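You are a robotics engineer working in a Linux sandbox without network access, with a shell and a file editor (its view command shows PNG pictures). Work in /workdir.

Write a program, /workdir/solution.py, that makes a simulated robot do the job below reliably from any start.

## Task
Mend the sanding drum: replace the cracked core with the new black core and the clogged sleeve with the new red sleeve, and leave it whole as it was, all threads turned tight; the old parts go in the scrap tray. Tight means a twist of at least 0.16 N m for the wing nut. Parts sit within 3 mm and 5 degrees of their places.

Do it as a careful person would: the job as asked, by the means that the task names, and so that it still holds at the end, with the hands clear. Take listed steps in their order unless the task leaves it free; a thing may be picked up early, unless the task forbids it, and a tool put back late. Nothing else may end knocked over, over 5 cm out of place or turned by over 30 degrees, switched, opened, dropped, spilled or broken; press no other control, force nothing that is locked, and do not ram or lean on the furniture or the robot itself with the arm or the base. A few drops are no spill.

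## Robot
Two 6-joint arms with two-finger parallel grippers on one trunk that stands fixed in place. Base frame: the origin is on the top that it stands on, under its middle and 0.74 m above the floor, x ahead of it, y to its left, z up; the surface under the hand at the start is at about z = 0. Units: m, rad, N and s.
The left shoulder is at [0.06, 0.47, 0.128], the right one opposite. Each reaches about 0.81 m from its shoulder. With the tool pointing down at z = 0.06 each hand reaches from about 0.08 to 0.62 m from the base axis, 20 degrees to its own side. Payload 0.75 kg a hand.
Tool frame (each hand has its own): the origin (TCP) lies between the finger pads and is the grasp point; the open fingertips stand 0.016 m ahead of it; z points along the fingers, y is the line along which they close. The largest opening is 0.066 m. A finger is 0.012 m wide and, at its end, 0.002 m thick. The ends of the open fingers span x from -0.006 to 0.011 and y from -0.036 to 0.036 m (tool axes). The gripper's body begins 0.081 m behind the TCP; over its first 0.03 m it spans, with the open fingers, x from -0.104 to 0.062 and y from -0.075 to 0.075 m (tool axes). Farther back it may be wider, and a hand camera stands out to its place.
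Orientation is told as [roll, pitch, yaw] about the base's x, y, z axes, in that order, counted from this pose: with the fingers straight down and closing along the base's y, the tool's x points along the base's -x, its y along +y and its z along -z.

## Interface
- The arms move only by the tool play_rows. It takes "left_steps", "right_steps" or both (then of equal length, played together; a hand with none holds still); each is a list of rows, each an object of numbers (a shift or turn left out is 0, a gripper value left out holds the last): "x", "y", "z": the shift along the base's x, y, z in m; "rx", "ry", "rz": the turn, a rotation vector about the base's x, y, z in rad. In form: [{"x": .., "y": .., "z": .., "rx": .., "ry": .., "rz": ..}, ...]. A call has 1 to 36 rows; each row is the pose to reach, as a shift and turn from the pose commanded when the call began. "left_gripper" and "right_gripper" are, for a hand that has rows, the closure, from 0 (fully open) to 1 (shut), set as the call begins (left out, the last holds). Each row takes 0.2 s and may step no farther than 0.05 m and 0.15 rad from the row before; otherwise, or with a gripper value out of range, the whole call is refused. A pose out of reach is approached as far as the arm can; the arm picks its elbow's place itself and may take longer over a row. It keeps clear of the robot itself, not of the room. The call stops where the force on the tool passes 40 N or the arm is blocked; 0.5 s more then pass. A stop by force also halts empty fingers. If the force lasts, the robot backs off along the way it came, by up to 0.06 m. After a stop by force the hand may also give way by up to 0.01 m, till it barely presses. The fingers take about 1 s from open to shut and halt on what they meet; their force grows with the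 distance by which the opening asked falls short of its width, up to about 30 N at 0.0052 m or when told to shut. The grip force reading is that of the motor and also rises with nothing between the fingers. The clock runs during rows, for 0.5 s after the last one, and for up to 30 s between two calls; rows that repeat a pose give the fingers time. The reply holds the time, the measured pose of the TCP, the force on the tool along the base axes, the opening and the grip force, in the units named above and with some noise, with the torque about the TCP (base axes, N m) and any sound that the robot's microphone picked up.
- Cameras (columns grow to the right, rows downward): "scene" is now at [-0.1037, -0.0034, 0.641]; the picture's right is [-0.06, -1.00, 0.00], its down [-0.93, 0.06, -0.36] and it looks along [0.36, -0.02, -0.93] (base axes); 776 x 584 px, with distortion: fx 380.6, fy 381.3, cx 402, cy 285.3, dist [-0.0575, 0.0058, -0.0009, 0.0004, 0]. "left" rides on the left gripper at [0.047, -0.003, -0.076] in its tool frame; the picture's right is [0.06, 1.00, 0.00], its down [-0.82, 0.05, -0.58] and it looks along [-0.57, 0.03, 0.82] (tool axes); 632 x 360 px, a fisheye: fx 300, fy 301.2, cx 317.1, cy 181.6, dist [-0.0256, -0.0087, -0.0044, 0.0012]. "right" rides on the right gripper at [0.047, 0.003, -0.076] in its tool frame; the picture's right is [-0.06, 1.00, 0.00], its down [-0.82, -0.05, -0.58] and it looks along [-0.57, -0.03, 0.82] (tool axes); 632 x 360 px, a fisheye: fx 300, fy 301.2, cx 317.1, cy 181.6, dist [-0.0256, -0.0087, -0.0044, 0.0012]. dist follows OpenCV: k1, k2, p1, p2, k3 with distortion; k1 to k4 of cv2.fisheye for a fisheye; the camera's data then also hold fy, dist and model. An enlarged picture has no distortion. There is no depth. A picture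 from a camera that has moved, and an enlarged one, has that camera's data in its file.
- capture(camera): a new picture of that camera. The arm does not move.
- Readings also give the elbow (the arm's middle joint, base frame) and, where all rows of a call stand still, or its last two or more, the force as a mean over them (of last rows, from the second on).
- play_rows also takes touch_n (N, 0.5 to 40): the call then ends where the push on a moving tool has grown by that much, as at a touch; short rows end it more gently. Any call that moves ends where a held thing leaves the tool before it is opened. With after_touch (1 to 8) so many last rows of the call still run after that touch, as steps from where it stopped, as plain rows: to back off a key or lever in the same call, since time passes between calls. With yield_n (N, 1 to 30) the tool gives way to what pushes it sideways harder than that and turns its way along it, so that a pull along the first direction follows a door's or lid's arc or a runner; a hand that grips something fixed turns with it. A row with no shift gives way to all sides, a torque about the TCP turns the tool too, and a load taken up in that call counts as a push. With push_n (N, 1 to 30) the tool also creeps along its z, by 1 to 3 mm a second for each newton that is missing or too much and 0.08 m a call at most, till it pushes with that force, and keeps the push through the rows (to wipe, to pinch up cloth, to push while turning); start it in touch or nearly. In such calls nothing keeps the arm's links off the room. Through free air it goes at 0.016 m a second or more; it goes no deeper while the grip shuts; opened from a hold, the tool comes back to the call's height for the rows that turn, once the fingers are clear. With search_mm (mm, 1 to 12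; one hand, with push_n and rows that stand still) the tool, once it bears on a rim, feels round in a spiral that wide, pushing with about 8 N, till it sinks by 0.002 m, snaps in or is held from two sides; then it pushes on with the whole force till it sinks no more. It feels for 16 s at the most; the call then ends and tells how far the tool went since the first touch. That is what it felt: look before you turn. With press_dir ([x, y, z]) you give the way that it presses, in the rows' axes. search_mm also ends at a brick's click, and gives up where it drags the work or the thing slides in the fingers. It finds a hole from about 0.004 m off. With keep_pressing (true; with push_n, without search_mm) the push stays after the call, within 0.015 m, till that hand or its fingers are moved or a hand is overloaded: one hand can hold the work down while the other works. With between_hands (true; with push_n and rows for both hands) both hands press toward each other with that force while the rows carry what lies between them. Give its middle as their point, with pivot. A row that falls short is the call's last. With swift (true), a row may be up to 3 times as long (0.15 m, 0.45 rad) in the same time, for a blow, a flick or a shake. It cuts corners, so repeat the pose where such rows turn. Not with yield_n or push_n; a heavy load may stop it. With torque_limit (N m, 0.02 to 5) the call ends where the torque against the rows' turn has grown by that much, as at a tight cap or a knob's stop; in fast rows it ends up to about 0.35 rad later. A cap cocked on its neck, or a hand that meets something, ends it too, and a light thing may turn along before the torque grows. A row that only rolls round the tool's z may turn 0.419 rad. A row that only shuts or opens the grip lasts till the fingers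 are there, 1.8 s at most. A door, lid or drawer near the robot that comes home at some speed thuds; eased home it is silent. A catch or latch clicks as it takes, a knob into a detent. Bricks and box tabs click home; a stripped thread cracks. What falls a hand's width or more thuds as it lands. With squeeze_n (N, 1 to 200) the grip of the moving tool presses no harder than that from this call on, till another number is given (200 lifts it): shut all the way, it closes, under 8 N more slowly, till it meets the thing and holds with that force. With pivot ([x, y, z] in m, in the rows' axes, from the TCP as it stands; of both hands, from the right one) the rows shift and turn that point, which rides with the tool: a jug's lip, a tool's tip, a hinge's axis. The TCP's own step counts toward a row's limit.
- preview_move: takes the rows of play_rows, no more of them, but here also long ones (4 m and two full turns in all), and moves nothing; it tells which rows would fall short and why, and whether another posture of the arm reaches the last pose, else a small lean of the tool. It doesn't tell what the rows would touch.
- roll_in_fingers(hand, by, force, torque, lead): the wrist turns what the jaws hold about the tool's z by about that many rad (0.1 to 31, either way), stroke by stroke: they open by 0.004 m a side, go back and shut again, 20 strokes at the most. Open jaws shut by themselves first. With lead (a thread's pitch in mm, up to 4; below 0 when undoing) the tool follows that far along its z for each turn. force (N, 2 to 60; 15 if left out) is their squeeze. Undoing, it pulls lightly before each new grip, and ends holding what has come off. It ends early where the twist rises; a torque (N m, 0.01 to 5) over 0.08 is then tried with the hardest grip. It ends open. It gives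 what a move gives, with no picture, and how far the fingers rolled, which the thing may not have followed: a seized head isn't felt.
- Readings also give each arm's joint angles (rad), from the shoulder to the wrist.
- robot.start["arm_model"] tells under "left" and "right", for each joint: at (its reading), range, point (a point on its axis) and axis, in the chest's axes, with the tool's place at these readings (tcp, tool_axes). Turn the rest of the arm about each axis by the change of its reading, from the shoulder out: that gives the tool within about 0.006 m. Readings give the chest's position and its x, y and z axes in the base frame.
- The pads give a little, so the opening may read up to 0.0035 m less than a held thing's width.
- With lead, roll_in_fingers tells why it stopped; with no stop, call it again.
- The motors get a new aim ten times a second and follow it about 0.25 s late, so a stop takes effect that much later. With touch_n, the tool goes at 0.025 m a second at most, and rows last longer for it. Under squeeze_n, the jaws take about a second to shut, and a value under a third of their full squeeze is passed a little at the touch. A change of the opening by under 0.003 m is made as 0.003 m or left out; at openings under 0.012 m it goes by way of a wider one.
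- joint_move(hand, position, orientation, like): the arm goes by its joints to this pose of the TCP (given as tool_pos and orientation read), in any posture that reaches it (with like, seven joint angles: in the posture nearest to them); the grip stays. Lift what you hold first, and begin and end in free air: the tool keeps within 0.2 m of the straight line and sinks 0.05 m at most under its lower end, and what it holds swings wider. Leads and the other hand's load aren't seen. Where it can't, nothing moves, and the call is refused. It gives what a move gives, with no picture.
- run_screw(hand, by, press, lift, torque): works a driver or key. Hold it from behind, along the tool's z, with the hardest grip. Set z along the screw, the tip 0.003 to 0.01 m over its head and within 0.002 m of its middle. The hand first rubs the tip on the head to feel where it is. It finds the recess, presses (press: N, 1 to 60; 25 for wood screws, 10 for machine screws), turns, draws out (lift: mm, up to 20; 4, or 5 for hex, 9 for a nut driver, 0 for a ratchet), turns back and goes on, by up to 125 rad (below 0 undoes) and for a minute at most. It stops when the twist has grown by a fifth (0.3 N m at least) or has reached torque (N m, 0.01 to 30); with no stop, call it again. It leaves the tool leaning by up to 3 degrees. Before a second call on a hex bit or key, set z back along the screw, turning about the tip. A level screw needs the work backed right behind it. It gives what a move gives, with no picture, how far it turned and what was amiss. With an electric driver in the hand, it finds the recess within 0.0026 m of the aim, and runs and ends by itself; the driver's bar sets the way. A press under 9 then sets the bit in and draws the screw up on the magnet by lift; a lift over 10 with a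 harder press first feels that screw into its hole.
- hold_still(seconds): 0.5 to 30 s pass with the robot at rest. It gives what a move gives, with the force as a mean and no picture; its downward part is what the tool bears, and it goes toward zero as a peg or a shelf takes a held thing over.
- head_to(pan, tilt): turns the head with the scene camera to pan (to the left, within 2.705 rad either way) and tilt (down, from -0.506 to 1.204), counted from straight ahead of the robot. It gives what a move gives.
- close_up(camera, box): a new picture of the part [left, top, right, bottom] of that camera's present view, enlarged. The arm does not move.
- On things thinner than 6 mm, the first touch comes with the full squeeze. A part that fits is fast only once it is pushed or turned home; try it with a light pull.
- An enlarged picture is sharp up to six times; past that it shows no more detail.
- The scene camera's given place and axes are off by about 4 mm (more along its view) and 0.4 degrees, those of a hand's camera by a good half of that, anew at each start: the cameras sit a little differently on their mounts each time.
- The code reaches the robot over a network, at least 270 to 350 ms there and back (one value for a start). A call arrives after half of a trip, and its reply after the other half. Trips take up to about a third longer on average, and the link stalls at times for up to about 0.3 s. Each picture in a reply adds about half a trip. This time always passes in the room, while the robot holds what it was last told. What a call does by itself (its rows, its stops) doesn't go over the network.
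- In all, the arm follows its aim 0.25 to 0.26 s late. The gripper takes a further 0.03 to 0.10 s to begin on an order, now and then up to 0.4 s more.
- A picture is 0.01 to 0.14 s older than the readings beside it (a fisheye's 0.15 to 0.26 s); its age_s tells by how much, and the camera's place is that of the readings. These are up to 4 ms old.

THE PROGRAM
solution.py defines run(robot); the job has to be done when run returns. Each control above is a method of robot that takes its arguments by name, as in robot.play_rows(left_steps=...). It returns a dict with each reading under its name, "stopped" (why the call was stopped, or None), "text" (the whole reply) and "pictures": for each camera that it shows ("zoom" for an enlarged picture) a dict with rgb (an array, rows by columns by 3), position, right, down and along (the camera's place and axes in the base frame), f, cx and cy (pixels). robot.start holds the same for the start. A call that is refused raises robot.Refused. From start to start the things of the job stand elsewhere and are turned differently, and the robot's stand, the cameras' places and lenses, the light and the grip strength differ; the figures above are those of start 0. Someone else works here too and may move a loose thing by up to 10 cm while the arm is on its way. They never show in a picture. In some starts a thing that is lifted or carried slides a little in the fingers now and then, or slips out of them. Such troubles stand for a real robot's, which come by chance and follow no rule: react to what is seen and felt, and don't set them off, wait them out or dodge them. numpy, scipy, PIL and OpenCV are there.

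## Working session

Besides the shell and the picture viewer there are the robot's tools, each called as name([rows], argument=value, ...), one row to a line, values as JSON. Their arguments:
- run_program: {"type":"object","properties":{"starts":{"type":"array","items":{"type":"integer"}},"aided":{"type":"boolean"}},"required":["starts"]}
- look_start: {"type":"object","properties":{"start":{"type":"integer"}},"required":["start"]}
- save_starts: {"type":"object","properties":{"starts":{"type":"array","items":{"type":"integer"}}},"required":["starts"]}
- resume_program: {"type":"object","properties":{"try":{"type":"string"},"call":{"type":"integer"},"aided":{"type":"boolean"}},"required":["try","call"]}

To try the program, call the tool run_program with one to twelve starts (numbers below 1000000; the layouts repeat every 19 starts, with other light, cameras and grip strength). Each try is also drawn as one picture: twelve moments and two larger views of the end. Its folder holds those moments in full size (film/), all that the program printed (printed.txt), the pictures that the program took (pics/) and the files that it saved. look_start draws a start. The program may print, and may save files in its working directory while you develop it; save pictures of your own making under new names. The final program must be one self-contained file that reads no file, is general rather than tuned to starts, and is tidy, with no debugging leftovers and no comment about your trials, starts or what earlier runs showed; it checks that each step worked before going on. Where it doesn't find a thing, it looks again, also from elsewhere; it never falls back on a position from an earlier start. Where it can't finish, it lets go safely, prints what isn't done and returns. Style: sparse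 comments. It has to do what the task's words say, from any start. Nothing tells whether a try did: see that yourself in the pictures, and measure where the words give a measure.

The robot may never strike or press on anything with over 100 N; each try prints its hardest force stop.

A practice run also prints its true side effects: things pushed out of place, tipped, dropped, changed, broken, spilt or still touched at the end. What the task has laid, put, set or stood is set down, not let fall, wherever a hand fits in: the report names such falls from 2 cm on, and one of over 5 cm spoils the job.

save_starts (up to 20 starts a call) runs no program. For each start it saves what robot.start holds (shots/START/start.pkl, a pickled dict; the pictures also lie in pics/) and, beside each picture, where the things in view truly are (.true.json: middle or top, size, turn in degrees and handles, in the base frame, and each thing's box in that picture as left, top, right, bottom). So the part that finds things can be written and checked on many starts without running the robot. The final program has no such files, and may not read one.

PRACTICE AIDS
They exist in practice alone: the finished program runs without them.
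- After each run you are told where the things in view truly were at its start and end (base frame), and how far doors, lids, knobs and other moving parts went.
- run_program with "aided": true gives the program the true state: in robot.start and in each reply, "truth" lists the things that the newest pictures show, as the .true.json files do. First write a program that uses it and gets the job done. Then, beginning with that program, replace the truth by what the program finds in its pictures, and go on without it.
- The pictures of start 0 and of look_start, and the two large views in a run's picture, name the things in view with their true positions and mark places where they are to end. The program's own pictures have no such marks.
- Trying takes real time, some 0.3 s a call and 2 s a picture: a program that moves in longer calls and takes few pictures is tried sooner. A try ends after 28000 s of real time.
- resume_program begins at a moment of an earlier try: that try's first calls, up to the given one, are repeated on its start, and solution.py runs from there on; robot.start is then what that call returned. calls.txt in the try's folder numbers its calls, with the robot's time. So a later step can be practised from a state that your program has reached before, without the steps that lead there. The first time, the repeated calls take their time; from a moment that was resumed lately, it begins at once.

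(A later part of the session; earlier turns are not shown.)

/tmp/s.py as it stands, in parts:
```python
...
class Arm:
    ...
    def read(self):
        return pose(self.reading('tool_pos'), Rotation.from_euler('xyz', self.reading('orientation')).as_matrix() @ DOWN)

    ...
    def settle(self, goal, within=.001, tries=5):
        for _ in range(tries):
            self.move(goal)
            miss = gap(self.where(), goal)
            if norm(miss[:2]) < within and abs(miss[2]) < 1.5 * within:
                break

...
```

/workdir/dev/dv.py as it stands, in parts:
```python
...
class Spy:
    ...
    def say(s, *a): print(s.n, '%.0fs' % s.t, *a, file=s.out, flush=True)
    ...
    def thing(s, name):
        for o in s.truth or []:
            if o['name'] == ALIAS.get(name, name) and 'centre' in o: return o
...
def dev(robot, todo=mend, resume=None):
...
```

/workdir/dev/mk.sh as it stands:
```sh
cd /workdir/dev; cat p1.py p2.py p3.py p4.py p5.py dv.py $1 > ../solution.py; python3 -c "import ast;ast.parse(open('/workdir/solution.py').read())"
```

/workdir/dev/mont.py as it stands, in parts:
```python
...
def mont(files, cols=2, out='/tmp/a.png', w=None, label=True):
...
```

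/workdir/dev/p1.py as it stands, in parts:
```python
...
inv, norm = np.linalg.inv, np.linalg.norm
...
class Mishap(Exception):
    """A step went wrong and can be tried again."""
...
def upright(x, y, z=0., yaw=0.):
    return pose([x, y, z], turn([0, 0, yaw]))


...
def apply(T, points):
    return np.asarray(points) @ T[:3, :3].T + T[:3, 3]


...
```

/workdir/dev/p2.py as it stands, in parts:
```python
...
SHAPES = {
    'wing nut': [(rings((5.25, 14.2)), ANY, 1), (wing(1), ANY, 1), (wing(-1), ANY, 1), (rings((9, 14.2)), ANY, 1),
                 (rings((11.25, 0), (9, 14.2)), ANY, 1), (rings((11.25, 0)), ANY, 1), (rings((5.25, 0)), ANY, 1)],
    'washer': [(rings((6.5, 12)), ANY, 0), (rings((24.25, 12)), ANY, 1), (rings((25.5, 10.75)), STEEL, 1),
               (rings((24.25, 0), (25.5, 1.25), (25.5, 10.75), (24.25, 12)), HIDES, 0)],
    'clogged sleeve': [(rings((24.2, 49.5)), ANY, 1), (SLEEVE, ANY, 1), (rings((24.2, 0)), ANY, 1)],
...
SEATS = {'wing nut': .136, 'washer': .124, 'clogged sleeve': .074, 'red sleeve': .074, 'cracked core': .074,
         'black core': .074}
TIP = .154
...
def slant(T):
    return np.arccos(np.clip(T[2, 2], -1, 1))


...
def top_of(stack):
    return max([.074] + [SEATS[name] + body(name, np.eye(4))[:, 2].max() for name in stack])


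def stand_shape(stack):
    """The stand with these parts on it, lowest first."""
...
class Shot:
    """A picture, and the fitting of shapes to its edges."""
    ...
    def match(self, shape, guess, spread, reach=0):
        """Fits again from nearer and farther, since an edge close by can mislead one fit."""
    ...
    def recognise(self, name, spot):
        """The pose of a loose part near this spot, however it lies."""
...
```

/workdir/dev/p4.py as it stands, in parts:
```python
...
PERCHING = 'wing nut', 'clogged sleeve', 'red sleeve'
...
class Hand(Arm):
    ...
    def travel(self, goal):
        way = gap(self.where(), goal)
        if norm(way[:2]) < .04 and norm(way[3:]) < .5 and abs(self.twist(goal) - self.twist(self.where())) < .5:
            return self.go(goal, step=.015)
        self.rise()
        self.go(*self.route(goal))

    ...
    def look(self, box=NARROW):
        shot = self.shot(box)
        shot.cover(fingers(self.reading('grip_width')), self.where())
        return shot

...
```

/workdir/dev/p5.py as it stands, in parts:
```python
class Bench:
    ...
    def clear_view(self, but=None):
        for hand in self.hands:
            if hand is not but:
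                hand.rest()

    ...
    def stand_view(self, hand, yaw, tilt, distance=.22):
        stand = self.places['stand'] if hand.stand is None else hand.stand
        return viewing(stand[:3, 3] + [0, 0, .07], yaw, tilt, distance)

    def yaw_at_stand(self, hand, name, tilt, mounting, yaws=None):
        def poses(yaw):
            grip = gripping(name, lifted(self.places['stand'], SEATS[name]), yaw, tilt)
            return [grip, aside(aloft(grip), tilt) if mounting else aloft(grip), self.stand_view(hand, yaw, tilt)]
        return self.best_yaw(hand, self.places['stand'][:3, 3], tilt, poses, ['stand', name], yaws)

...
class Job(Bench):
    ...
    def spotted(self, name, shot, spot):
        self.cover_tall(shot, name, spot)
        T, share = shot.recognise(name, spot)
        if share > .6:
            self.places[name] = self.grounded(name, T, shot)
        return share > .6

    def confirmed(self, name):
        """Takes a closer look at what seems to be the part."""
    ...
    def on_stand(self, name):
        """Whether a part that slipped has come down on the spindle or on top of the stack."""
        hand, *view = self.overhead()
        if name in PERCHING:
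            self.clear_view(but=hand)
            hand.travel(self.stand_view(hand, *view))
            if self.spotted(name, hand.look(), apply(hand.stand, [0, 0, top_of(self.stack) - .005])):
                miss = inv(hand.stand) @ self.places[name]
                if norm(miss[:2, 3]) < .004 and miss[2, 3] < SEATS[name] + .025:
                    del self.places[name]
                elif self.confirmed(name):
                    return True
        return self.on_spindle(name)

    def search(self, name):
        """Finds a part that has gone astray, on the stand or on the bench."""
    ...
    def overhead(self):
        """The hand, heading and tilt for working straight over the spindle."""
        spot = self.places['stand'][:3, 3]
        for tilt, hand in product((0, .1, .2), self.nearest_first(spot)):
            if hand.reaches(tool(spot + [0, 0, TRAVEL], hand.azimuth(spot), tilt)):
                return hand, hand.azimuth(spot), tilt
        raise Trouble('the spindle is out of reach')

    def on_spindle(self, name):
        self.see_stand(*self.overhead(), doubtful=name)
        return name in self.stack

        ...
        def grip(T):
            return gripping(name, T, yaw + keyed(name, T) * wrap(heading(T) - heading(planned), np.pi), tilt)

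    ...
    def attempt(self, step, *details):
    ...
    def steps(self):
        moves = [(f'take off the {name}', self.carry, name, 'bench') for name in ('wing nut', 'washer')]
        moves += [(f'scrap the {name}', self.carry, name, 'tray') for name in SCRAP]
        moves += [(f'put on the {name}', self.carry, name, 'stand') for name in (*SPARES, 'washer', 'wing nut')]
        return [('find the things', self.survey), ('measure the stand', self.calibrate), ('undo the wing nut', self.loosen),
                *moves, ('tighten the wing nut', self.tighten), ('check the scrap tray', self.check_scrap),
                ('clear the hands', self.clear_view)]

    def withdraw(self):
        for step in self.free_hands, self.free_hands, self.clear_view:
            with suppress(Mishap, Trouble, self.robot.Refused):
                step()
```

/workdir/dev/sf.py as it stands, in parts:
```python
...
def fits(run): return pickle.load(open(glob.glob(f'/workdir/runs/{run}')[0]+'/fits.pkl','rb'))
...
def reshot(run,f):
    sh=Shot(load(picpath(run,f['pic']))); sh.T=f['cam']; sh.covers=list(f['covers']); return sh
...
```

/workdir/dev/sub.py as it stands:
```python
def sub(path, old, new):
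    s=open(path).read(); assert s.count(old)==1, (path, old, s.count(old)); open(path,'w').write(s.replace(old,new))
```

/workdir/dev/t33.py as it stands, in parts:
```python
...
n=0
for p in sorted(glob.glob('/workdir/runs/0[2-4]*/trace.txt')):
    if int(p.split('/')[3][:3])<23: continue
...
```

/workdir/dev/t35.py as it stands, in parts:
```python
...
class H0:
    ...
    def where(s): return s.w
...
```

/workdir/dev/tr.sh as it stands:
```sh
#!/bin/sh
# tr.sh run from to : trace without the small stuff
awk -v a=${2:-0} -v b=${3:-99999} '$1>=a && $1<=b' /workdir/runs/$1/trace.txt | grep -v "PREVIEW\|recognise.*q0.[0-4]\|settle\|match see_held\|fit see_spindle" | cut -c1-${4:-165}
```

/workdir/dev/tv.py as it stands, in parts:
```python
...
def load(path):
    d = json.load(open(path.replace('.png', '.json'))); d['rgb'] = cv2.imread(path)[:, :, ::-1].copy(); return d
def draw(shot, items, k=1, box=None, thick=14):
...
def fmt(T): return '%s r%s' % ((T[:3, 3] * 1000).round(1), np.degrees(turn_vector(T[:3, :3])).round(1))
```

View /tmp/a.png

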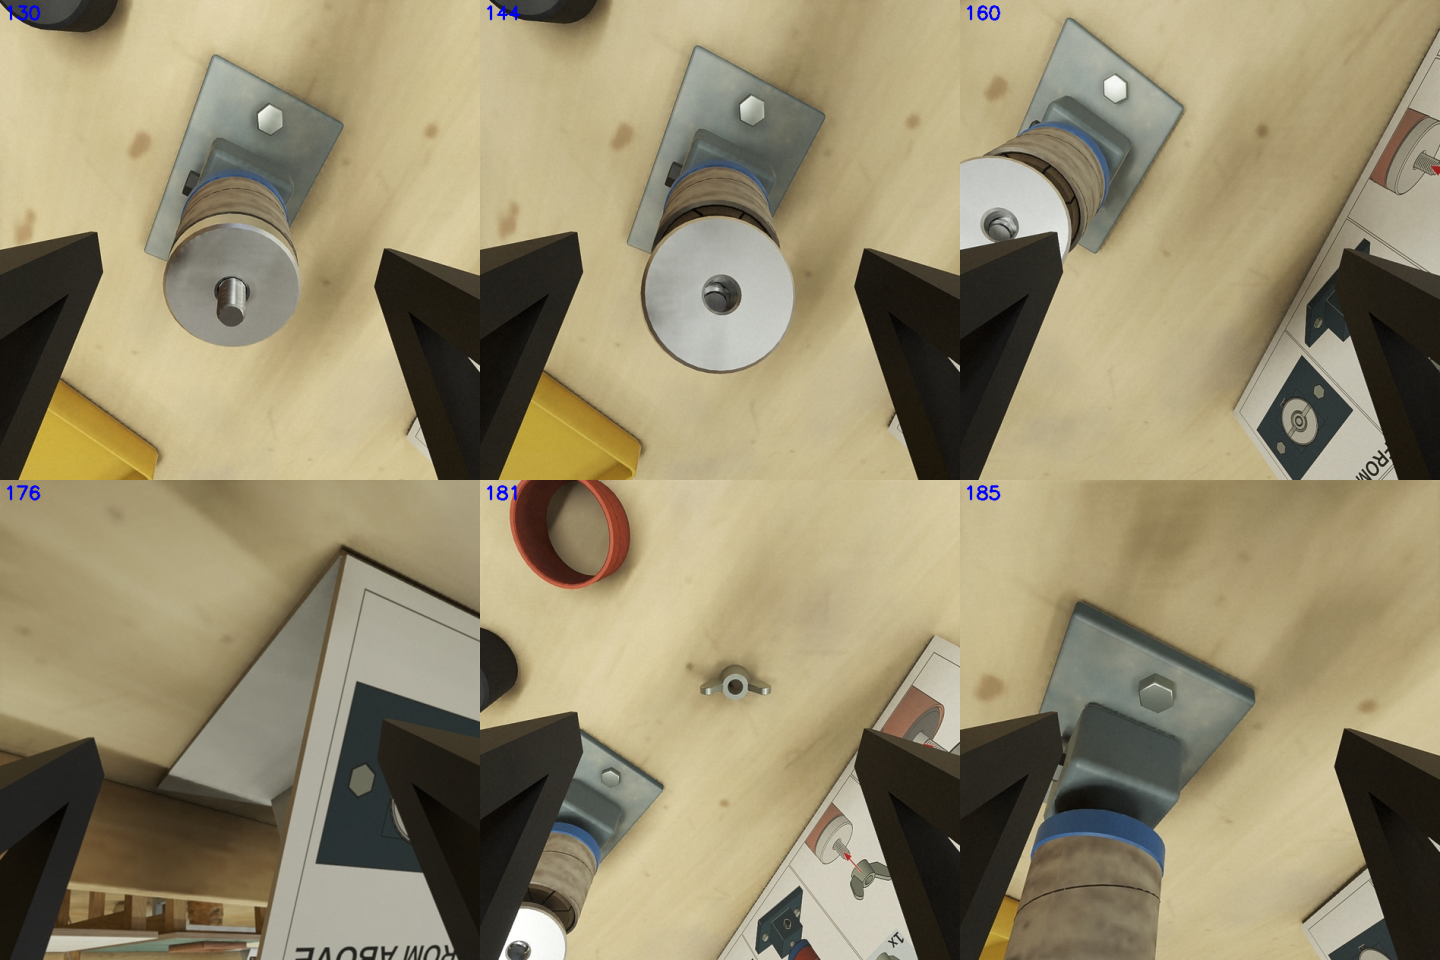

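```bash
cd /workdir/runs; for f in 0[2-4]*/trace.txt; do r=$(dirname $f); n=${r%%_*}; [ $n -ge 023 ] && grep -H "has left the fingers" $f | cut -c1-170; done | grep -v "^042\|^03[3-9].*XX" | sed 's/trace.txt//' | cut -c1-190; echo; for r in 045_start111 047_start133 047_start139 047_start140; do echo $r; grep -n "joint_move\|head_to" $r/calls.txt | tr '\n' ' ' | cut -c1-600; echo; done
```

```text
026_start39/:85 217s MISHAP pick Mishap('the wing nut has left the fingers') ['pick:1102', 'dropping:1358']
026_start39/:106 256s MISHAP set_down Mishap('the washer has left the fingers') ['set_down:1132', 'travel:666', 'dropping:1360', 'go:616']
026_start50/:87 213s MISHAP set_down Mishap('the wing nut has left the fingers') ['set_down:1132', 'travel:666', 'dropping:1358']
026_start51/:87 209s MISHAP pick Mishap('the wing nut has left the fingers') ['pick:1102', 'dropping:1358']
026_start51/:133 286s MISHAP pick Mishap('the clogged sleeve has left the fingers') ['pick:1102', 'dropping:1358']
026_start52/:115 248s MISHAP set_down Mishap('the washer has left the fingers') ['set_down:1132', 'travel:666', 'dropping:1358']
026_start52/:175 346s MISHAP pick Mishap('the cracked core has left the fingers') ['pick:1102', 'dropping:1358']
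026_start53/:174 365s MISHAP pick Mishap('the cracked core has left the fingers') ['pick:1102', 'dropping:1358']
026_start53/:303 592s MISHAP pick Mishap('the washer has left the fingers') ['pick:1102', 'dropping:1358']
026_start53/:322 625s MISHAP pick Mishap('the washer has left the fingers') ['pick:1102', 'dropping:1360', 'go:616']
026_start53/:344 661s MISHAP pick Mishap('the washer has left the fingers') ['pick:1102', 'dropping:1360', 'go:616']
026_start54/:182 366s MISHAP pick Mishap('the cracked core has left the fingers') ['pick:1102', 'dropping:1358']
026_start54/:272 526s MISHAP thread_on Mishap('the red sleeve has left the fingers') ['thread_on:1168', 'travel:666', 'dropping:1358']
026_start55/:89 210s MISHAP set_down Mishap('the wing nut has left the fingers') ['set_down:1132', 'travel:666', 'dropping:1358']
026_start55/:243 470s MISHAP thread_on Mishap('the red sleeve has left the fingers') ['thread_on:1168', 'travel:666', 'dropping:1358']
026_start56/:89 215s MISHAP set_down Mishap('the wing nut has left the fingers') ['set_down:1132', 'travel:666', 'dropping:1358']
026_start56/:108 248s MISHAP pick Mishap('the washer has left the fingers') ['pick:1102', 'dropping:1360', 'go:616']
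026_start56/:293 552s MISHAP pick Mishap('the washer has left the fingers') ['pick:1102', 'dropping:1358']
026_start57/:141 311s MISHAP set_down Mishap('the clogged sleeve has left the fingers') ['set_down:1132', 'travel:666', 'dropping:1358']
026_start57/:226 462s MISHAP thread_on Mishap('the black core has left the fingers') ['thread_on:1168', 'travel:666', 'dropping:1358']
026_start59/:177 352s MISHAP pick Mishap('the cracked core has left the fingers') ['pick:1102', 'dropping:1358']
026_start59/:327 597s MISHAP pick Mishap('the wing nut has left the fingers') ['pick:1102', 'dropping:1358']
026_start60/:85 211s MISHAP pick Mishap('the wing nut has left the fingers') ['pick:1102', 'dropping:1358']
026_start60/:301 590s MISHAP thread_on Mishap('the washer has left the fingers') ['thread_on:1168', 'travel:666', 'dropping:1358']
026_start61/:90 217s MISHAP set_down Mishap('the wing nut has left the fingers') ['set_down:1132', 'travel:666', 'dropping:1358']
026_start61/:183 378s MISHAP pick Mishap('the cracked core has left the fingers') ['pick:1102', 'dropping:1360', 'go:616']
026_start61/:334 649s MISHAP thread_on Mishap('the wing nut has left the fingers') ['thread_on:1168', 'travel:666', 'dropping:1358']
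030_start58/:113 264s MISHAP set_down Mishap('the washer has left the fingers') ['set_down:1163', 'travel:674', 'dropping:1402']
031_start58/:117 269s MISHAP set_down Mishap('the washer has left the fingers') ['set_down:1164', 'travel:675', 'dropping:1404']
031_start58/:253 508s MISHAP thread_on Mishap('the red sleeve has left the fingers') ['thread_on:1215', 'dropping:1404']
032_start58/:253 506s MISHAP thread_on Mishap('the red sleeve has left the fingers') ['thread_on:1223', 'dropping:1412']
032_start58/:446 840s MISHAP thread_on Mishap('the wing nut has left the fingers') ['thread_on:1223', 'dropping:1412']
033_start62/:150 328s MISHAP set_down Mishap('the clogged sleeve has left the fingers') ['set_down:1173', 'travel:674', 'dropping:1413']
033_start62/:272 552s MISHAP thread_on Mishap('the red sleeve has left the fingers') ['thread_on:1219', 'travel:676', 'dropping:1413']
033_start62/:358 705s MISHAP thread_on Mishap('the wing nut has left the fingers') ['thread_on:1224', 'dropping:1413']
033_start63/:110 245s MISHAP pick Mishap('the washer has left the fingers') ['pick:1143', 'dropping:1413']
033_start63/:214 410s MISHAP thread_on Mishap('the black core has left the fingers') ['thread_on:1224', 'dropping:1413']
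033_start64/:89 216s MISHAP set_down Mishap('the wing nut has left the fingers') ['set_down:1173', 'travel:676', 'dropping:1413']
033_start64/:272 526s MISHAP pick Mishap('the washer has left the fingers') ['pick:1143', 'dropping:1413']
033_start69/:94 231s MISHAP pick Mishap('the wing nut has left the fingers') ['pick:1143', 'dropping:1413']
033_start69/:143 308s MISHAP set_down Mishap('the washer has left the fingers') ['set_down:1173', 'travel:676', 'dropping:1413']
033_start69/:292 563s MISHAP pick Mishap('the washer has left the fingers') ['pick:1143', 'dropping:1413']
033_start73/:184 380s MISHAP set_down Mishap('the cracked core has left the fingers') ['set_down:1173', 'travel:676', 'dropping:1413']
033_start73/:286 556s MISHAP thread_on Mishap('the red sleeve has left the fingers') ['thread_on:1224', 'dropping:1413']
033_start74/:90 218s MISHAP set_down Mishap('the wing nut has left the fingers') ['set_down:1179', 'dropping:1413']
033_start74/:148 320s MISHAP set_down Mishap('the clogged sleeve has left the fingers') ['set_down:1173', 'travel:676', 'dropping:1413']
033_start74/:329 621s MISHAP pick Mishap('the wing nut has left the fingers') ['pick:1143', 'dropping:1413']
033_start75/:89 220s MISHAP set_down Mishap('the wing nut has left the fingers') ['set_down:1179', 'dropping:1413']
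033_start75/:246 499s MISHAP thread_on Mishap('the red sleeve has left the fingers') ['thread_on:1224', 'dropping:1413']
033_start75/:271 538s MISHAP thread_on Mishap('the washer has left the fingers') ['thread_on:1219', 'travel:676', 'dropping:1413']
033_start76/:229 449s MISHAP pick Mishap('the red sleeve has left the fingers') ['pick:1143', 'dropping:1413']
033_start76/:290 564s MISHAP thread_on Mishap('the washer has left the fingers') ['thread_on:1224', 'dropping:1413']
033_start76/:309 591s MISHAP pick Mishap('the wing nut has left the fingers') ['pick:1143', 'dropping:1413']
033_start77/:89 211s MISHAP set_down Mishap('the wing nut has left the fingers') ['set_down:1173', 'travel:676', 'dropping:1413']
033_start77/:145 307s MISHAP set_down Mishap('the clogged sleeve has left the fingers') ['set_down:1173', 'travel:676', 'dropping:1413']
033_start77/:312 575s MISHAP pick Mishap('the washer has left the fingers') ['pick:1143', 'dropping:1413']
033_start78/:114 264s MISHAP set_down Mishap('the washer has left the fingers') ['set_down:1173', 'travel:676', 'dropping:1413']
033_start78/:157 339s MISHAP pick Mishap('the clogged sleeve has left the fingers') ['pick:1143', 'dropping:1413']
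033_start78/:375 618s MISHAP pick Mishap('the cracked core has left the fingers') ['pick:1143', 'dropping:1415', 'go:624']
033_start78/:742 1060s MISHAP pick Mishap('the cracked core has left the fingers') ['pick:1143', 'dropping:1415', 'go:624']
033_start79/:90 213s MISHAP pick Mishap('the wing nut has left the fingers') ['pick:1143', 'dropping:1413']
033_start79/:225 483s MISHAP set_down Mishap('the cracked core has left the fingers') ['set_down:1173', 'travel:676', 'dropping:1413']
033_start79/:355 704s MISHAP thread_on Mishap('the washer has left the fingers') ['thread_on:1219', 'travel:676', 'dropping:1413']
033_start80/:116 256s MISHAP set_down Mishap('the washer has left the fingers') ['set_down:1173', 'travel:676', 'dropping:1413']
033_start80/:205 411s MISHAP pick Mishap('the black core has left the fingers') ['pick:1143', 'dropping:1413']
033_start80/:362 685s MISHAP thread_on Mishap('the wing nut has left the fingers') ['thread_on:1219', 'travel:676', 'dropping:1413']
041_start86/:296 551s MISHAP pick Mishap('the washer has left the fingers') ['pick:1215', 'go:644']
041_start91/:175 356s MISHAP set_down Mishap('the cracked core has left the fingers') ['set_down:1245', 'travel:696', 'go:644']
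046_start117/:116 262s MISHAP set_down Mishap('the washer has left the fingers') ['set_down:1255', 'travel:704', 'go:652']
046_start121/:110 245s MISHAP pick Mishap('the washer has left the fingers') ['pick:1224', 'go:652']
046_start121/:128 270s MISHAP pick Mishap('the washer has left the fingers') ['pick:1224', 'go:652']
046_start122/:263 484s MISHAP pick Mishap('the washer has left the fingers') ['pick:1224', 'go:652']

045_start111
1:1 0.9 s joint_move 2:2 2.0 s joint_move 5:5 7.5 s head_to 114:114 254.4 s joint_move 399:399 818.4 s joint_move 403:403 827.8 s head_to 

047_start133
1:1 0.9 s joint_move 2:2 2.1 s joint_move 5:5 7.7 s head_to 111:111 245.9 s joint_move 206:206 398.9 s head_to 397:397 803.1 s joint_move 401:401 813.0 s head_to 

047_start139
1:1 0.9 s joint_move 2:2 2.0 s joint_move 5:5 9.1 s head_to 112:112 235.9 s joint_move 387:387 756.2 s joint_move 391:391 765.2 s head_to 

047_start140
1:1 1.0 s joint_move 2:2 2.2 s joint_move 5:5 7.1 s head_to 115:115 258.5 s joint_move 234:234 462.3 s joint_move 238:238 470.3 s head_to 485:485 1007.4 s joint_move 489:489 1016.8 s head_to 
```

```bash
cd /workdir/dev; ./tr.sh 046_start121 100 150 | cut -c1-175; cat > t36.py <<'EOF'
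from tv import *
def show(run,a,b):
    L=pickle.load(open(f'/workdir/runs/{run}/log.pkl','rb'))
    for n,name,kw,r in L:
        if a<=n<=b and name in('play_rows','joint_move'):
            s='left' if 'left_steps' in kw or kw.get('hand')=='left' else 'right'
            rows=kw.get(s+'_steps',[{}])
            t=[o for o in r.get('truth',[]) if o['name']=='clamp washer']
            print(n,name[:4],len(rows),np.round([1000*rows[-1].get(k,0) for k in 'xyz'],1),kw.get(s+'_gripper'),'p',np.round(np.array(r[s+'_tool_pos'])*1000,1),'o',r[s+'_orientation'],'F',r[s+'_force'],'w',r[s+'_grip_width'],r[s+'_finger_force'],(r['stopped'] or '')[:120], *[(o['centre'],o['tilt']) for o in t])
if __name__=='__main__': show(sys.argv[1],int(sys.argv[2]),int(sys.argv[3]))
EOF
python3 t36.py 046_start121 104 112;  python3 t36.py 046_start121 123 129
```

```text
100 228s   plan ('washer', 'bench', 0.003) -> left yaw -1.10 tilt 0.00 end 0.00
102 231s     match see_stand q0.95 [249.8  93.7  -0.3] r[0.  0.1 0.7] d [-0.3  0.2 -0.4]
102 231s   see_stand l [250.1  93.6  -0.2] r[0.  0.  0.6] off [ -3.  -2.   4. -12.  17.  41.] nut z144.9 yaw -1 n3 
110 245s    STOP stopped in row 9 (left hand): the held thing left the tool; the commanded pose is now the measured one
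110 245s MISHAP pick Mishap('the washer has left the fingers') ['pick:1224', 'go:652']
113 249s STEP carry washer bench
113 249s STEP search washer
115 251s     match see_stand q0.68 [249.8  93.5   8.7] r[0.4 0.4 0.7] d [-0.3 -0.1  8.9]
115 251s     match see_stand q0.96 [249.8  93.2  -0.1] r[-0.1  0.2  0.7] d [-0.3 -0.4  0.1]
115 251s   see_stand l [250.3  93.6  -0.1] r[0.  0.  0.7] off [ -3.  -2.   4. -13.  17.  40.] nut z144.9 yaw -1 n3 
115 251s   search on stack washer [250  90 130] y-88.0 t0
117 251s   plan ('washer', 'bench', 0.003) -> left yaw -1.10 tilt 0.00 end 0.00
119 254s     match see_stand q0.95 [250.8  93.5  -0.4] r[-0.1 -0.1  1.2] d [ 0.5 -0.1 -0.3]
119 254s   see_stand l [250.5  93.6  -0.4] r[0.  0.  1.2] off [ -3.  -2.   3. -13.  17.  40.] nut z144.9 yaw -1 n3 
128 270s    STOP stopped in row 6 (left hand): the held thing left the tool; the commanded pose is now the measured one
128 270s MISHAP pick Mishap('the washer has left the fingers') ['pick:1224', 'go:652']
132 275s STEP carry washer bench
132 275s STEP search washer
134 277s     match see_stand q0.49 [251.   92.4  -2.8] r[-0.3 -0.5  0.7] d [ 0.5 -1.3 -2.4]
134 277s     match see_stand q0.96 [249.9  93.5   0.1] r[0.2 0.1 0.6] d [-0.6 -0.1  0.4]
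134 277s   see_stand l [250.3  93.1   0.1] r[0.  0.  0.6] off [ -3.  -2.   4. -13.  17.  40.] nut z144.9 yaw -1 n3 
134 277s   search on stack washer [250  90 130] y-88.0 t0
136 277s   plan ('washer', 'bench', 0.003) -> left yaw -1.10 tilt 0.00 end 0.00
138 280s     match see_stand q0.94 [250.1  93.5  -0.1] r[0.1 0.1 0.6] d [-0.1  0.3 -0.1]
138 280s   see_stand l [250.5  93.2  -0. ] r[0.  0.  0.6] off [ -3.  -2.   4. -13.  17.  40.] nut z144.9 yaw -1 n3 
146 294s   pick l [250.8  93.3 182.9] r[  0.1  -0.3 -63.2] F[ 1.  -0.8 -4.5] w0.0498 washer [250  90 189] y-88.0 t0
149 298s   see_held l [ 90.3 271.4  60.1] r[  0.6   0.3 -80.8] F[-0.1  0.4  3.1] w0.0498 washer [ 91 268  67] y-106.0 t0
104 play 2 [-1.   1.3 -9.2] 0.0 p [250.5  86.1 182.4] o [-0.014, -0.019, -1.145] F [4.1, -5.6, 2.6] w 0.0661 0.1  ([0.25, 0.09, 0.13], 0)
105 play 4 [  0.1  -0.8 -18.8] None p [249.3  85.4 167.2] o [-0.01, -0.021, -1.145] F [1.4, 0.0, 3.6] w 0.0661 0.1  ([0.25, 0.09, 0.13], 0)
106 play 4 [  2.3   0.9 -12.9] None p [250.1  84.9 155.1] o [-0.012, -0.019, -1.143] F [0.1, -0.3, 2.9] w 0.0661 0.0  ([0.25, 0.09, 0.13], 0)
107 play 4 [ -1.2  -0.8 -12.9] None p [250.   85.4 142.8] o [-0.012, -0.019, -1.14] F [0.4, -0.5, 3.3] w 0.0661 0.0  ([0.25, 0.09, 0.13], 0)
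108 play 2 [ 0.6 -1.2 10.2] None p [249.5  86.  143.2] o [-0.012, -0.016, -1.14] F [-0.6, -0.3, -1.6] w 0.0661 0.0  ([0.25, 0.09, 0.13], 0)
109 play 1 [0. 0. 0.] 1.0 p [249.3  86.  143.9] o [-0.01, -0.016, -1.14] F [-2.0, 3.6, -0.7] w 0.0501 27.4  ([0.25, 0.09, 0.131], 0)
110 play 9 [-0.3  3.1 67.6] None p [250.1  84.9 206.1] o [-0.012, -0.021, -1.143] F [-1.0, 0.7, -0.5] w 0.0 21.2 stopped in row 9 (left hand): the held thing left the tool; the commanded pose is now the measured one ([0.25, 0.09, 0.13], 0)
111 play 1 [0. 0. 0.] 0.85 p [250.1  84.9 206.1] o [-0.012, -0.019, -1.143] F [2.0, -3.4, 3.0] w 0.0101 0.0  ([0.25, 0.09, 0.13], 0)
112 play 1 [0. 0. 0.] 0.0 p [250.1  85.  206. ] o [-0.012, -0.019, -1.143] F [0.2, -0.1, 0.4] w 0.0661 0.2  ([0.25, 0.09, 0.13], 0)
123 play 4 [ -0.1   0.3 -13.9] None p [249.7  85.5 155.3] o [-0.014, -0.018, -1.143] F [1.1, -0.5, 3.2] w 0.0661 0.0  ([0.25, 0.09, 0.13], 0)
124 play 4 [  0.5   0.6 -13.9] None p [250.5  85.  141.5] o [-0.01, -0.019, -1.143] F [-0.4, -0.8, 2.1] w 0.0661 0.1  ([0.25, 0.09, 0.13], 0)
125 play 2 [-0.5 -1.9 15.6] None p [249.6  84.3 146.3] o [-0.016, -0.018, -1.143] F [0.8, -1.1, -3.7] w 0.0661 0.1  ([0.25, 0.09, 0.13], 0)
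126 play 2 [ 0.4  2.6 -5.1] None p [249.8  85.1 143. ] o [-0.014, -0.018, -1.145] F [3.7, -9.8, 1.2] w 0.0661 0.0  ([0.25, 0.09, 0.13], 0)
127 play 1 [0. 0. 0.] 1.0 p [250.   85.3 143.2] o [-0.012, -0.017, -1.145] F [2.2, -4.9, -0.3] w 0.0498 27.3  ([0.25, 0.09, 0.13], 0)
128 play 9 [-0.7  0.4 65.8] None p [249.3  85.8 180.8] o [-0.012, -0.016, -1.145] F [0.4, 2.0, -0.6] w 0.0 21.2 stopped in row 6 (left hand): the held thing left the tool; the commanded pose is now the measured one ([0.25, 0.09, 0.13], 0)
129 play 1 [0. 0. 0.] 0.85 p [249.3  85.8 180.7] o [-0.012, -0.016, -1.145] F [1.3, -2.0, 1.7] w 0.0101 0.1  ([0.25, 0.09, 0.13], 0)
```

```bash
cd /workdir/dev; cat e16.py; cat > t37.py <<'EOF'
from sf import *
# cocked washer in 047_start129 pic 144
sh=Shot(load('/workdir/runs/047_start129/pics/144_zoom.png'))
st,q=sh.match(stand_shape(['cracked core','clogged sleeve']),upright(.2,.09,0,0),np.repeat([.02,.06],3),150)
print(fmt(st),q)
ims=[]
for z in TIP-.015,.119:
    T,q=sh.recognise('washer',apply(st,[0,0,z])); print(z,fmt(inv(st)@T),q,np.degrees(slant(inv(st)@T))); ims.append(draw(sh,[(SHAPES['washer'],T)],thick=22))
mont(ims,2,w=600)
EOF
python3 t37.py
```

```text
def todo(job, b):
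    rng = np.random.default_rng(int(abs(b.start['left_tool_pos'][0]) * 1e6 + abs(b.start['right_force'][0]) * 1e3))
    names = ['wing nut', 'washer', 'clogged sleeve', 'cracked core', 'black core', 'red sleeve', 'washer', 'wing nut']
    chosen = {i: (rng.integers(3), rng.uniform(.1, .95)) for i in rng.choice(8, NDROP, replace=False, p=np.array([2, 1, 1, 1, 1, 1, 1, 2]) / 10)}
    chosen = CHOSEN or chosen
    state = dict(step=-1, go=0); go = Hand.go
    def dropping(h, *goals, **k):
        if h.load and state['step'] in chosen and h.load == names[state['step']]:
            which, u = chosen[state['step']]
            if state['go'] == which:
                del chosen[state['step']]
                path = [T for a, z in zip((h.where(),) + goals, goals[:2]) for T in between(a, z, .01, .1)]
                i = int(u * (len(path) - 1)); h.move(*path[i % 3:i + 1:3], learn=False)
                b.say('DROP', h.load, which, 'u%.2f' % u, fmt(h.where() @ h.held)); print('DROP', h.load, mm((h.where() @ h.held)[:3, 3]))
                h.move(path[min(i + 2, len(path) - 1)], grip=.1, squeeze_n=200, step=.01, learn=False); h.grip(0)
                name, h.load = h.load, None
                raise Mishap(f'the {name} has left the fingers')
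            state['go'] += 1
        return go(h, *goals, **k)
    Hand.go = dropping
    for i, (title, *step) in list(enumerate(job.steps()))[FIRST:]:
        state.update(step=i - 3, go=0)
        try: job.attempt(*step)
        except Trouble as e:
            b.say('TROUBLE', title, e); print('TROUBLE', b.n, title, e); job.withdraw(); return
    print('mended', b.n, '%.0fs' % b.t)
NDROP, FIRST, CHOSEN, RESUME = 3, 0, None, None
def run(robot):
    dev(robot, todo, RESUME)
[215.1 102.9  -7.8] r[ 2.5 -2.4 -1.4] 0.49065420560747663
0.139 [ -0.1   0.1 150.9] r[-32.8  18.4  62.6] 0.9956140350877193 35.682978026733934
0.119 [ -4.2   5.1 110.5] r[  6.   13.8 -44.8] 0.6643835616438356 14.680099778069314
```

View /tmp/a.png

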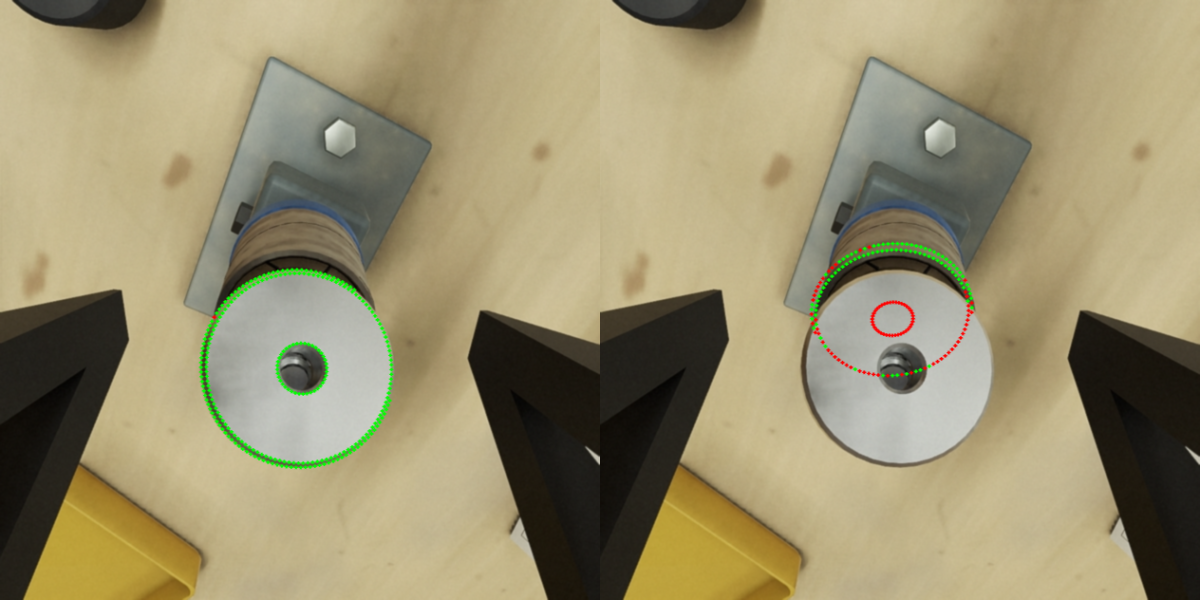

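```bash
cd /workdir/dev; cat > t38.py <<'EOF'
import re,glob,numpy as np,collections
C=collections.defaultdict(list)
for p in sorted(glob.glob('/workdir/runs/0[2-4]*/trace.txt')):
    if int(p.split('/')[3][:3])<23: continue
    plan=None
    for l in open(p):
        m=re.search(r"plan \('([a-z ]+)', '(\w+)'.* tilt (\S+)",l)
        if m: plan=m.groups()
        m=re.search(r'^(\d+) \S+\s+pick . \[([^\]]*)\] r\[([^\]]*)\].* w(0\.\d+) ([a-z ]+) \[([^\]]*)\] y\S+ t(\d+)',l)
        if m and plan and m[5]=='washer':
            b=np.array(m[2].split(),float); t=np.array(m[6].split(),float); tl=int(m[7]); tl=min(tl,180-tl)
            C[plan[1]].append((tl,b[2]+6-t[2],float(m[4])*1000))
for k,v in C.items():
    v=np.array(v); print(k,len(v),'tilt',np.bincount(v[:,0].astype(int)),'dz',np.percentile(v[:,1],[0,5,50,95,100]).round(1),'w',np.percentile(v[:,2],[0,5,50,95,100]))
EOF
python3 t38.py; ./tr.sh 046_start122 252 270 | cut -c1-150;  python3 t36.py 046_start122 261 263; python3 t36.py 041_start86 294 296; python3 t36.py 046_start117 110 116
```

```text
bench 73 tilt [53 20] dz [-1.7 -0.9 -0.3  0.3  0.6] w [48.6 48.6 49.9 50.4 50.5]
stand 73 tilt [69  3  0  0  0  0  0  0  0  0  0  0  0  0  0  1] dz [-2.7 -1.5 -0.2  1.2  2.4] w [48.3 48.5 49.8 50.4 50.5]
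252 466s     match see_part q0.97 [ 169.2 -270.7   -1.1] r[-0.1  0.1 60.4] d [-0.8 -0.9 -0.6]
252 466s   see_part washer [ 170 -272    6] y-90.0 t0
254 468s     match see_part q0.99 [ 169.7 -270.5   -0.9] r[-0.1  0.  60.5] d [0.5 0.2 0.1]
254 468s   see_part washer [ 170 -272    6] y-90.0 t0
263 484s    STOP stopped in row 15 (right hand): the held thing left the tool; the commanded pose is now the measured one
263 484s MISHAP pick Mishap('the washer has left the fingers') ['pick:1224', 'go:652']
267 490s STEP carry washer stand
267 490s STEP search washer
269 493s     match see_stand q0.98 [297.4 -58.2  -0.9] r[-0.3  0.2  1.5] d [ 0.4 -0.5 -1. ]
269 493s     match see_stand q0.78 [298.  -57.3  -9.3] r[ 0.6 -0.4  2. ] d [ 0.9  0.5 -9.5]
269 493s   see_stand r [297.8 -57.5  -0.8] r[0.  0.  1.5] off [ 6. -4. -4.  8.  3. 43.] nut z145.0 yaw -60 n2 
261 play 2 [-1.3  0.5  0.3] None p [ 172.4 -270.1   15.8] o [-0.005, 0.009, 1.099] F [4.5, 4.8, -0.8] w 0.0659 0.0  ([0.17, -0.272, 0.006], 0)
262 play 1 [0. 0. 0.] 1.0 p [ 172.6 -270.2   15.9] o [-0.01, 0.007, 1.096] F [2.9, 2.5, 0.9] w 0.0499 29.5  ([0.169, -0.271, 0.006], 0)
263 play 25 [  2.7   1.  191.9] None p [ 174.2 -269.8  126. ] o [-0.01, 0.0, 1.091] F [0.3, 0.2, -0.2] w 0.0 23.7 stopped in row 15 (right hand): the held thing left the tool; the commanded pose is now the measured one ([0.176, -0.275, 0.006], 0)
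294 play 2 [ 1.4 -3.3  5.5] None p [188.1 147.5  19.4] o [-0.033, 0.005, -1.672] F [2.2, -4.8, -0.7] w 0.0656 0.1  ([0.187, 0.146, 0.006], 0)
295 play 1 [0. 0. 0.] 1.0 p [188.  147.6  19.4] o [-0.033, 0.006, -1.674] F [1.8, -3.5, -0.2] w 0.0502 26.0  ([0.187, 0.146, 0.006], 0)
296 play 25 [ -2.7   2.9 192. ] None p [186.9 146.7 105.6] o [-0.035, 0.0, -1.683] F [2.0, -3.4, 1.5] w 0.0 25.4 stopped in row 12 (left hand): the held thing left the tool; the commanded pose is now the measured one ([0.183, 0.146, 0.006], 0)
110 play 4 [  0.1   0.2 -13.4] None p [152.3  85.5 157.5] o [-0.007, -0.005, -1.409] F [-0.1, -0.7, 4.7] w 0.0659 0.1  ([0.15, 0.09, 0.13], 0)
111 play 4 [  0.1   0.2 -13.4] None p [152.2  86.5 144.4] o [-0.007, -0.007, -1.408] F [0.0, -0.6, 3.7] w 0.0659 0.0  ([0.15, 0.09, 0.13], 0)
112 play 2 [ 0.5 -1.9  4.1] None p [152.2  87.3 143.4] o [-0.009, 0.0, -1.41] F [-2.4, 6.6, -3.2] w 0.0659 0.0  ([0.15, 0.09, 0.13], 0)
113 play 1 [0. 0. 0.] 1.0 p [152.6  87.2 143.5] o [-0.007, 0.0, -1.414] F [-1.3, 3.5, -0.3] w 0.0486 28.0  ([0.151, 0.09, 0.13], 0)
114 play 9 [-2.1  3.3 72.7] None p [152.5  87.  203.8] o [-0.007, -0.004, -1.414] F [-0.1, -0.8, -5.2] w 0.0486 28.3  ([0.151, 0.09, 0.191], 0)
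116 play 16 [  83.5  259.5 -141.4] None p [204.8 269.3 207.6] o [-0.007, -0.004, -0.972] F [-0.4, 0.1, -0.4] w 0.0 22.6 stopped in row 8 (left hand): the held thing left the tool; the commanded pose is now the measured one ([0.123, 0.224, 0.006], 180)
```

```bash
cd /workdir/dev; cat > t39.py <<'EOF'
from sf import *
import re
from multiprocessing import Pool
AL={'washer':'clamp washer'}
def one(run):
    out=[]
    try: F=fits(run); lines=open(f'/workdir/runs/{run}/trace.txt').read().split('\n')
    except Exception: return out
    for i,l in enumerate(lines):
        m=re.match(r'(\d+) \S+ STEP search (.*)',l)
        if not m: continue
        name=m[2]; n0=int(m[1])
        f=[f for f in F if f['pic']>n0 and f['pic']<n0+8 and f['who']=='see_stand:match']
        if not f or not f[0]['truth']: continue
        f=f[0]; st=f['guess']
        try: sh=reshot(run,f)
        except Exception: continue
        t=[o for o in f['truth'] if o['name']==AL.get(name,name) and 'centre' in o]
        T,q=sh.recognise(name,apply(st,[0,0,TIP-.015])); M=inv(st)@T
        tr=((np.array(t[0]['centre'])-st[:3,3])*1000).round() if t else None
        out.append('%s %d %-14s q%.2f %s s%.0f | true %s t%s'%(run,f['pic'],name,q,(M[:3,3]*1000).round(),np.degrees(slant(M)),tr,t[0]['tilt'] if t else ''))
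    return out
if __name__=='__main__':
    runs=[p.split('/')[-1] for p in sorted(glob.glob('/workdir/runs/0[234]*')) if int(p.split('/')[-1][:3])>=26]
    with Pool(2) as P: R=sum(P.map(one,runs,1),[])
    print(len(R))
    for r in R:
        if float(re.search(r' q(\S+)',r)[1])>.55: print(r)
EOF
time OMP_NUM_THREADS=1 python3 t39.py
```

```text
90
026_start55 245 red sleeve     q0.99 [-17.  -6. 123.] s3 | true [-23.  -8. 149.] t2
026_start56 113 washer         q0.97 [  0.  -0. 124.] s0 | true [  3.  -2. 130.] t0
026_start59 181 cracked core   q0.75 [-23. -40. 172.] s86 | true [-2. -2. 99.] t0
026_start60 87 wing nut       q0.91 [  0.   1. 146.] s1 | true [  1.  -1. 159.] t0
026_start60 303 washer         q0.72 [ -1.   4. 120.] s4 | true [68. 41.  7.] t0
030_start58 115 washer         q0.88 [ -0.   0. 111.] s2 | true [ 9. 82. 12.] t14
031_start58 119 washer         q0.84 [ -0.   0. 111.] s1 | true [ 25. 131.   6.] t0
033_start62 363 wing nut       q0.91 [  0.   0. 146.] s1 | true [ -5.   0. 158.] t0
033_start63 113 washer         q0.83 [ -1.  -2. 126.] s11 | true [ -1.   8. 130.] t0
033_start64 275 washer         q0.75 [ -0.   1. 115.] s0 | true [105. 133.   7.] t0
033_start69 98 wing nut       q0.94 [ -0.   0. 145.] s1 | true [  3.  -2. 158.] t0
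033_start69 145 washer         q0.76 [ -7.  12. 132.] s18 | true [-119.  -28.    6.] t0
033_start69 295 washer         q0.75 [ -2.   3. 121.] s4 | true [-120.  -27.    7.] t0
033_start75 273 washer         q0.69 [ -1.   3. 120.] s3 | true [-70. -18.   7.] t180
033_start75 307 washer         q0.98 [ -2.   2. 125.] s0 | true [ -2.   0. 131.] t180
033_start76 293 washer         q1.00 [ -0.  -0. 124.] s1 | true [  1.   1. 130.] t0
033_start77 93 wing nut       q0.58 [-24.   3. 144.] s99 | true [-73.   2.  12.] t0
033_start78 116 washer         q0.61 [ -1.  11. 135.] s17 | true [-1167.   118.  -714.] t90
033_start78 382 cracked core   q0.68 [-30. -40. 175.] s86 | true [-138. -132.   22.] t90
033_start78 749 cracked core   q0.72 [-35. -37. 185.] s90 | true [-162. -145.   23.] t90
033_start79 94 wing nut       q0.90 [  0.  -1. 150.] s36 | true [ -8.   1. 160.] t35
033_start79 357 washer         q0.70 [ -1.   3. 119.] s4 | true [-62. 115.   6.] t0
033_start80 118 washer         q0.71 [ -7.  15. 137.] s18 | true [-71. 105.   6.] t0
041_start86 302 washer         q0.74 [ -2.   3. 118.] s5 | true [-122.  104.    8.] t0
042_start102 114 washer         q0.90 [ -0.   0. 111.] s2 | true [92. 96.  6.] t0
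042_start103 356 washer         q0.71 [ -2.  -2. 121.] s4 | true [-114. -112.    7.] t0
042_start104 291 washer         q0.88 [  2.   0. 110.] s3 | true [ 129. -175.    7.] t180
042_start93 93 wing nut       q0.90 [ -1.  -0. 145.] s1 | true [ -4.  -2. 158.] t0
042_start95 84 wing nut       q0.88 [  2.   3. 144.] s1 | true [  2.   4. 157.] t0
042_start95 129 washer         q0.78 [ -1.  -1. 113.] s3 | true [ 34. -51.  16.] t0
042_start96 119 washer         q0.94 [ -0.  -0. 123.] s1 | true [ -1.   2. 130.] t0
046_start117 121 washer         q0.72 [ -4.  14. 134.] s17 | true [-30. 134.   6.] t180
046_start121 115 washer         q0.95 [  0.  -0. 124.] s0 | true [ -0.  -4. 130.] t0
046_start121 134 washer         q0.94 [ -0.  -1. 124.] s0 | true [ -1.  -4. 130.] t0
046_start122 269 washer         q0.76 [ -2.  -4. 120.] s1 | true [-121. -217.    6.] t0
046_start123 291 washer         q0.69 [ -2.   5. 118.] s9 | true [-161.  184.    7.] t0
real	0m40.061s
user	1m16.454s
sys	0m2.212s
```

```bash
cd /workdir/dev; cat > /tmp/ed.py <<'EOF'
import sys; sys.path.insert(0,'/workdir/dev')
from sub import sub
sub('p5.py','''        """Whether a part that slipped has come down on the spindle or on top of the stack."""
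        hand, *view = self.overhead()
        if name in PERCHING:
            self.clear_view(but=hand)
            hand.travel(self.stand_view(hand, *view))
            if self.spotted(name, hand.look(), apply(hand.stand, [0, 0, top_of(self.stack) - .005])):
                miss = inv(hand.stand) @ self.places[name]
                if norm(miss[:2, 3]) < .004 and miss[2, 3] < SEATS[name] + .025:
                    del self.places[name]
                elif self.confirmed(name):
                    return True
        return self.on_spindle(name)
''','''        """Whether a part that slipped has come down on the spindle, on its tip or on top of the stack."""
        hand, *view = self.overhead()
        self.clear_view(but=hand)
        hand.travel(self.stand_view(hand, *view))
        height = top_of(self.stack) - .005 if name in PERCHING else TIP - .015
        if self.spotted(name, hand.look(), apply(hand.stand, [0, 0, height])):
            at = (inv(hand.stand) @ self.places[name])[:3, 3]
            on_top = norm(at[:2]) > .004 or at[2] > SEATS[name] + .025
            on_tip = norm(at - [0, 0, TIP - .005]) < .01
            if not (on_top if name in PERCHING else on_tip):
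                del self.places[name]
            elif self.confirmed(name):
                return True
        return self.on_spindle(name)
''')
EOF
python3 /tmp/ed.py
cat > e20.py <<'EOF'
def todo(job, b):
    rng = np.random.default_rng(int(abs(b.start['left_tool_pos'][0]) * 1e6 + abs(b.start['right_force'][0]) * 1e3))
    left = {}
    pick = Job.pick
    def hanging(j, hand, name, yaw, tilt):
        was = j.places.get(name)
        pick(j, hand, name, yaw, tilt)
        if left.get(name) and slant(hand.where() @ hand.held) < .1:
            yaw = j.yaw_at_stand(hand, name, tilt, True)
            if yaw is None: return
            left[name] -= 1
            a, r = rng.uniform(0, 6.28), rng.uniform(.0028, .0045)
            at = lambda z: upright(*(hand.stand[:2, 3] + r * np.array([np.cos(a), np.sin(a)])), hand.stand[2, 3] + z, yaw) @ inv(hand.held)
            hand.travel(at(TIP + .02)); hand.settle(at(TIP + .003), .0007)
            hand.load = None; hand.grip(0, squeeze_n=200); hand.grip(0)
            b.say('DROP', name, 'r%.1f' % (r * 1000), b.tr(name)); print('DROP', b.tr(name))
            o = b.thing(name)
            if o and o['centre'][2] > .14 or o and o['centre'][2] < .06: left[name] = 0
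            raise Mishap(f'the {name} has left the fingers')
    Job.pick = hanging
    which = [(4, 'washer'), (9, 'washer'), (6, 'cracked core'), (7, 'black core')]
    chosen = dict([which[rng.integers(2)], which[2 + rng.integers(2)]])
    for i, (title, *step) in enumerate(job.steps()):
        left.clear()
        if i in chosen: left[chosen[i]] = 2
        try: job.attempt(*step)
        except Trouble as e:
            b.say('TROUBLE', title, e); print('TROUBLE', b.n, title, e); job.withdraw(); return
    print('mended', b.n, '%.0fs' % b.t)
def run(robot):
    dev(robot, todo)
EOF
sh mk.sh e20.py
```

```text
(no output)
```

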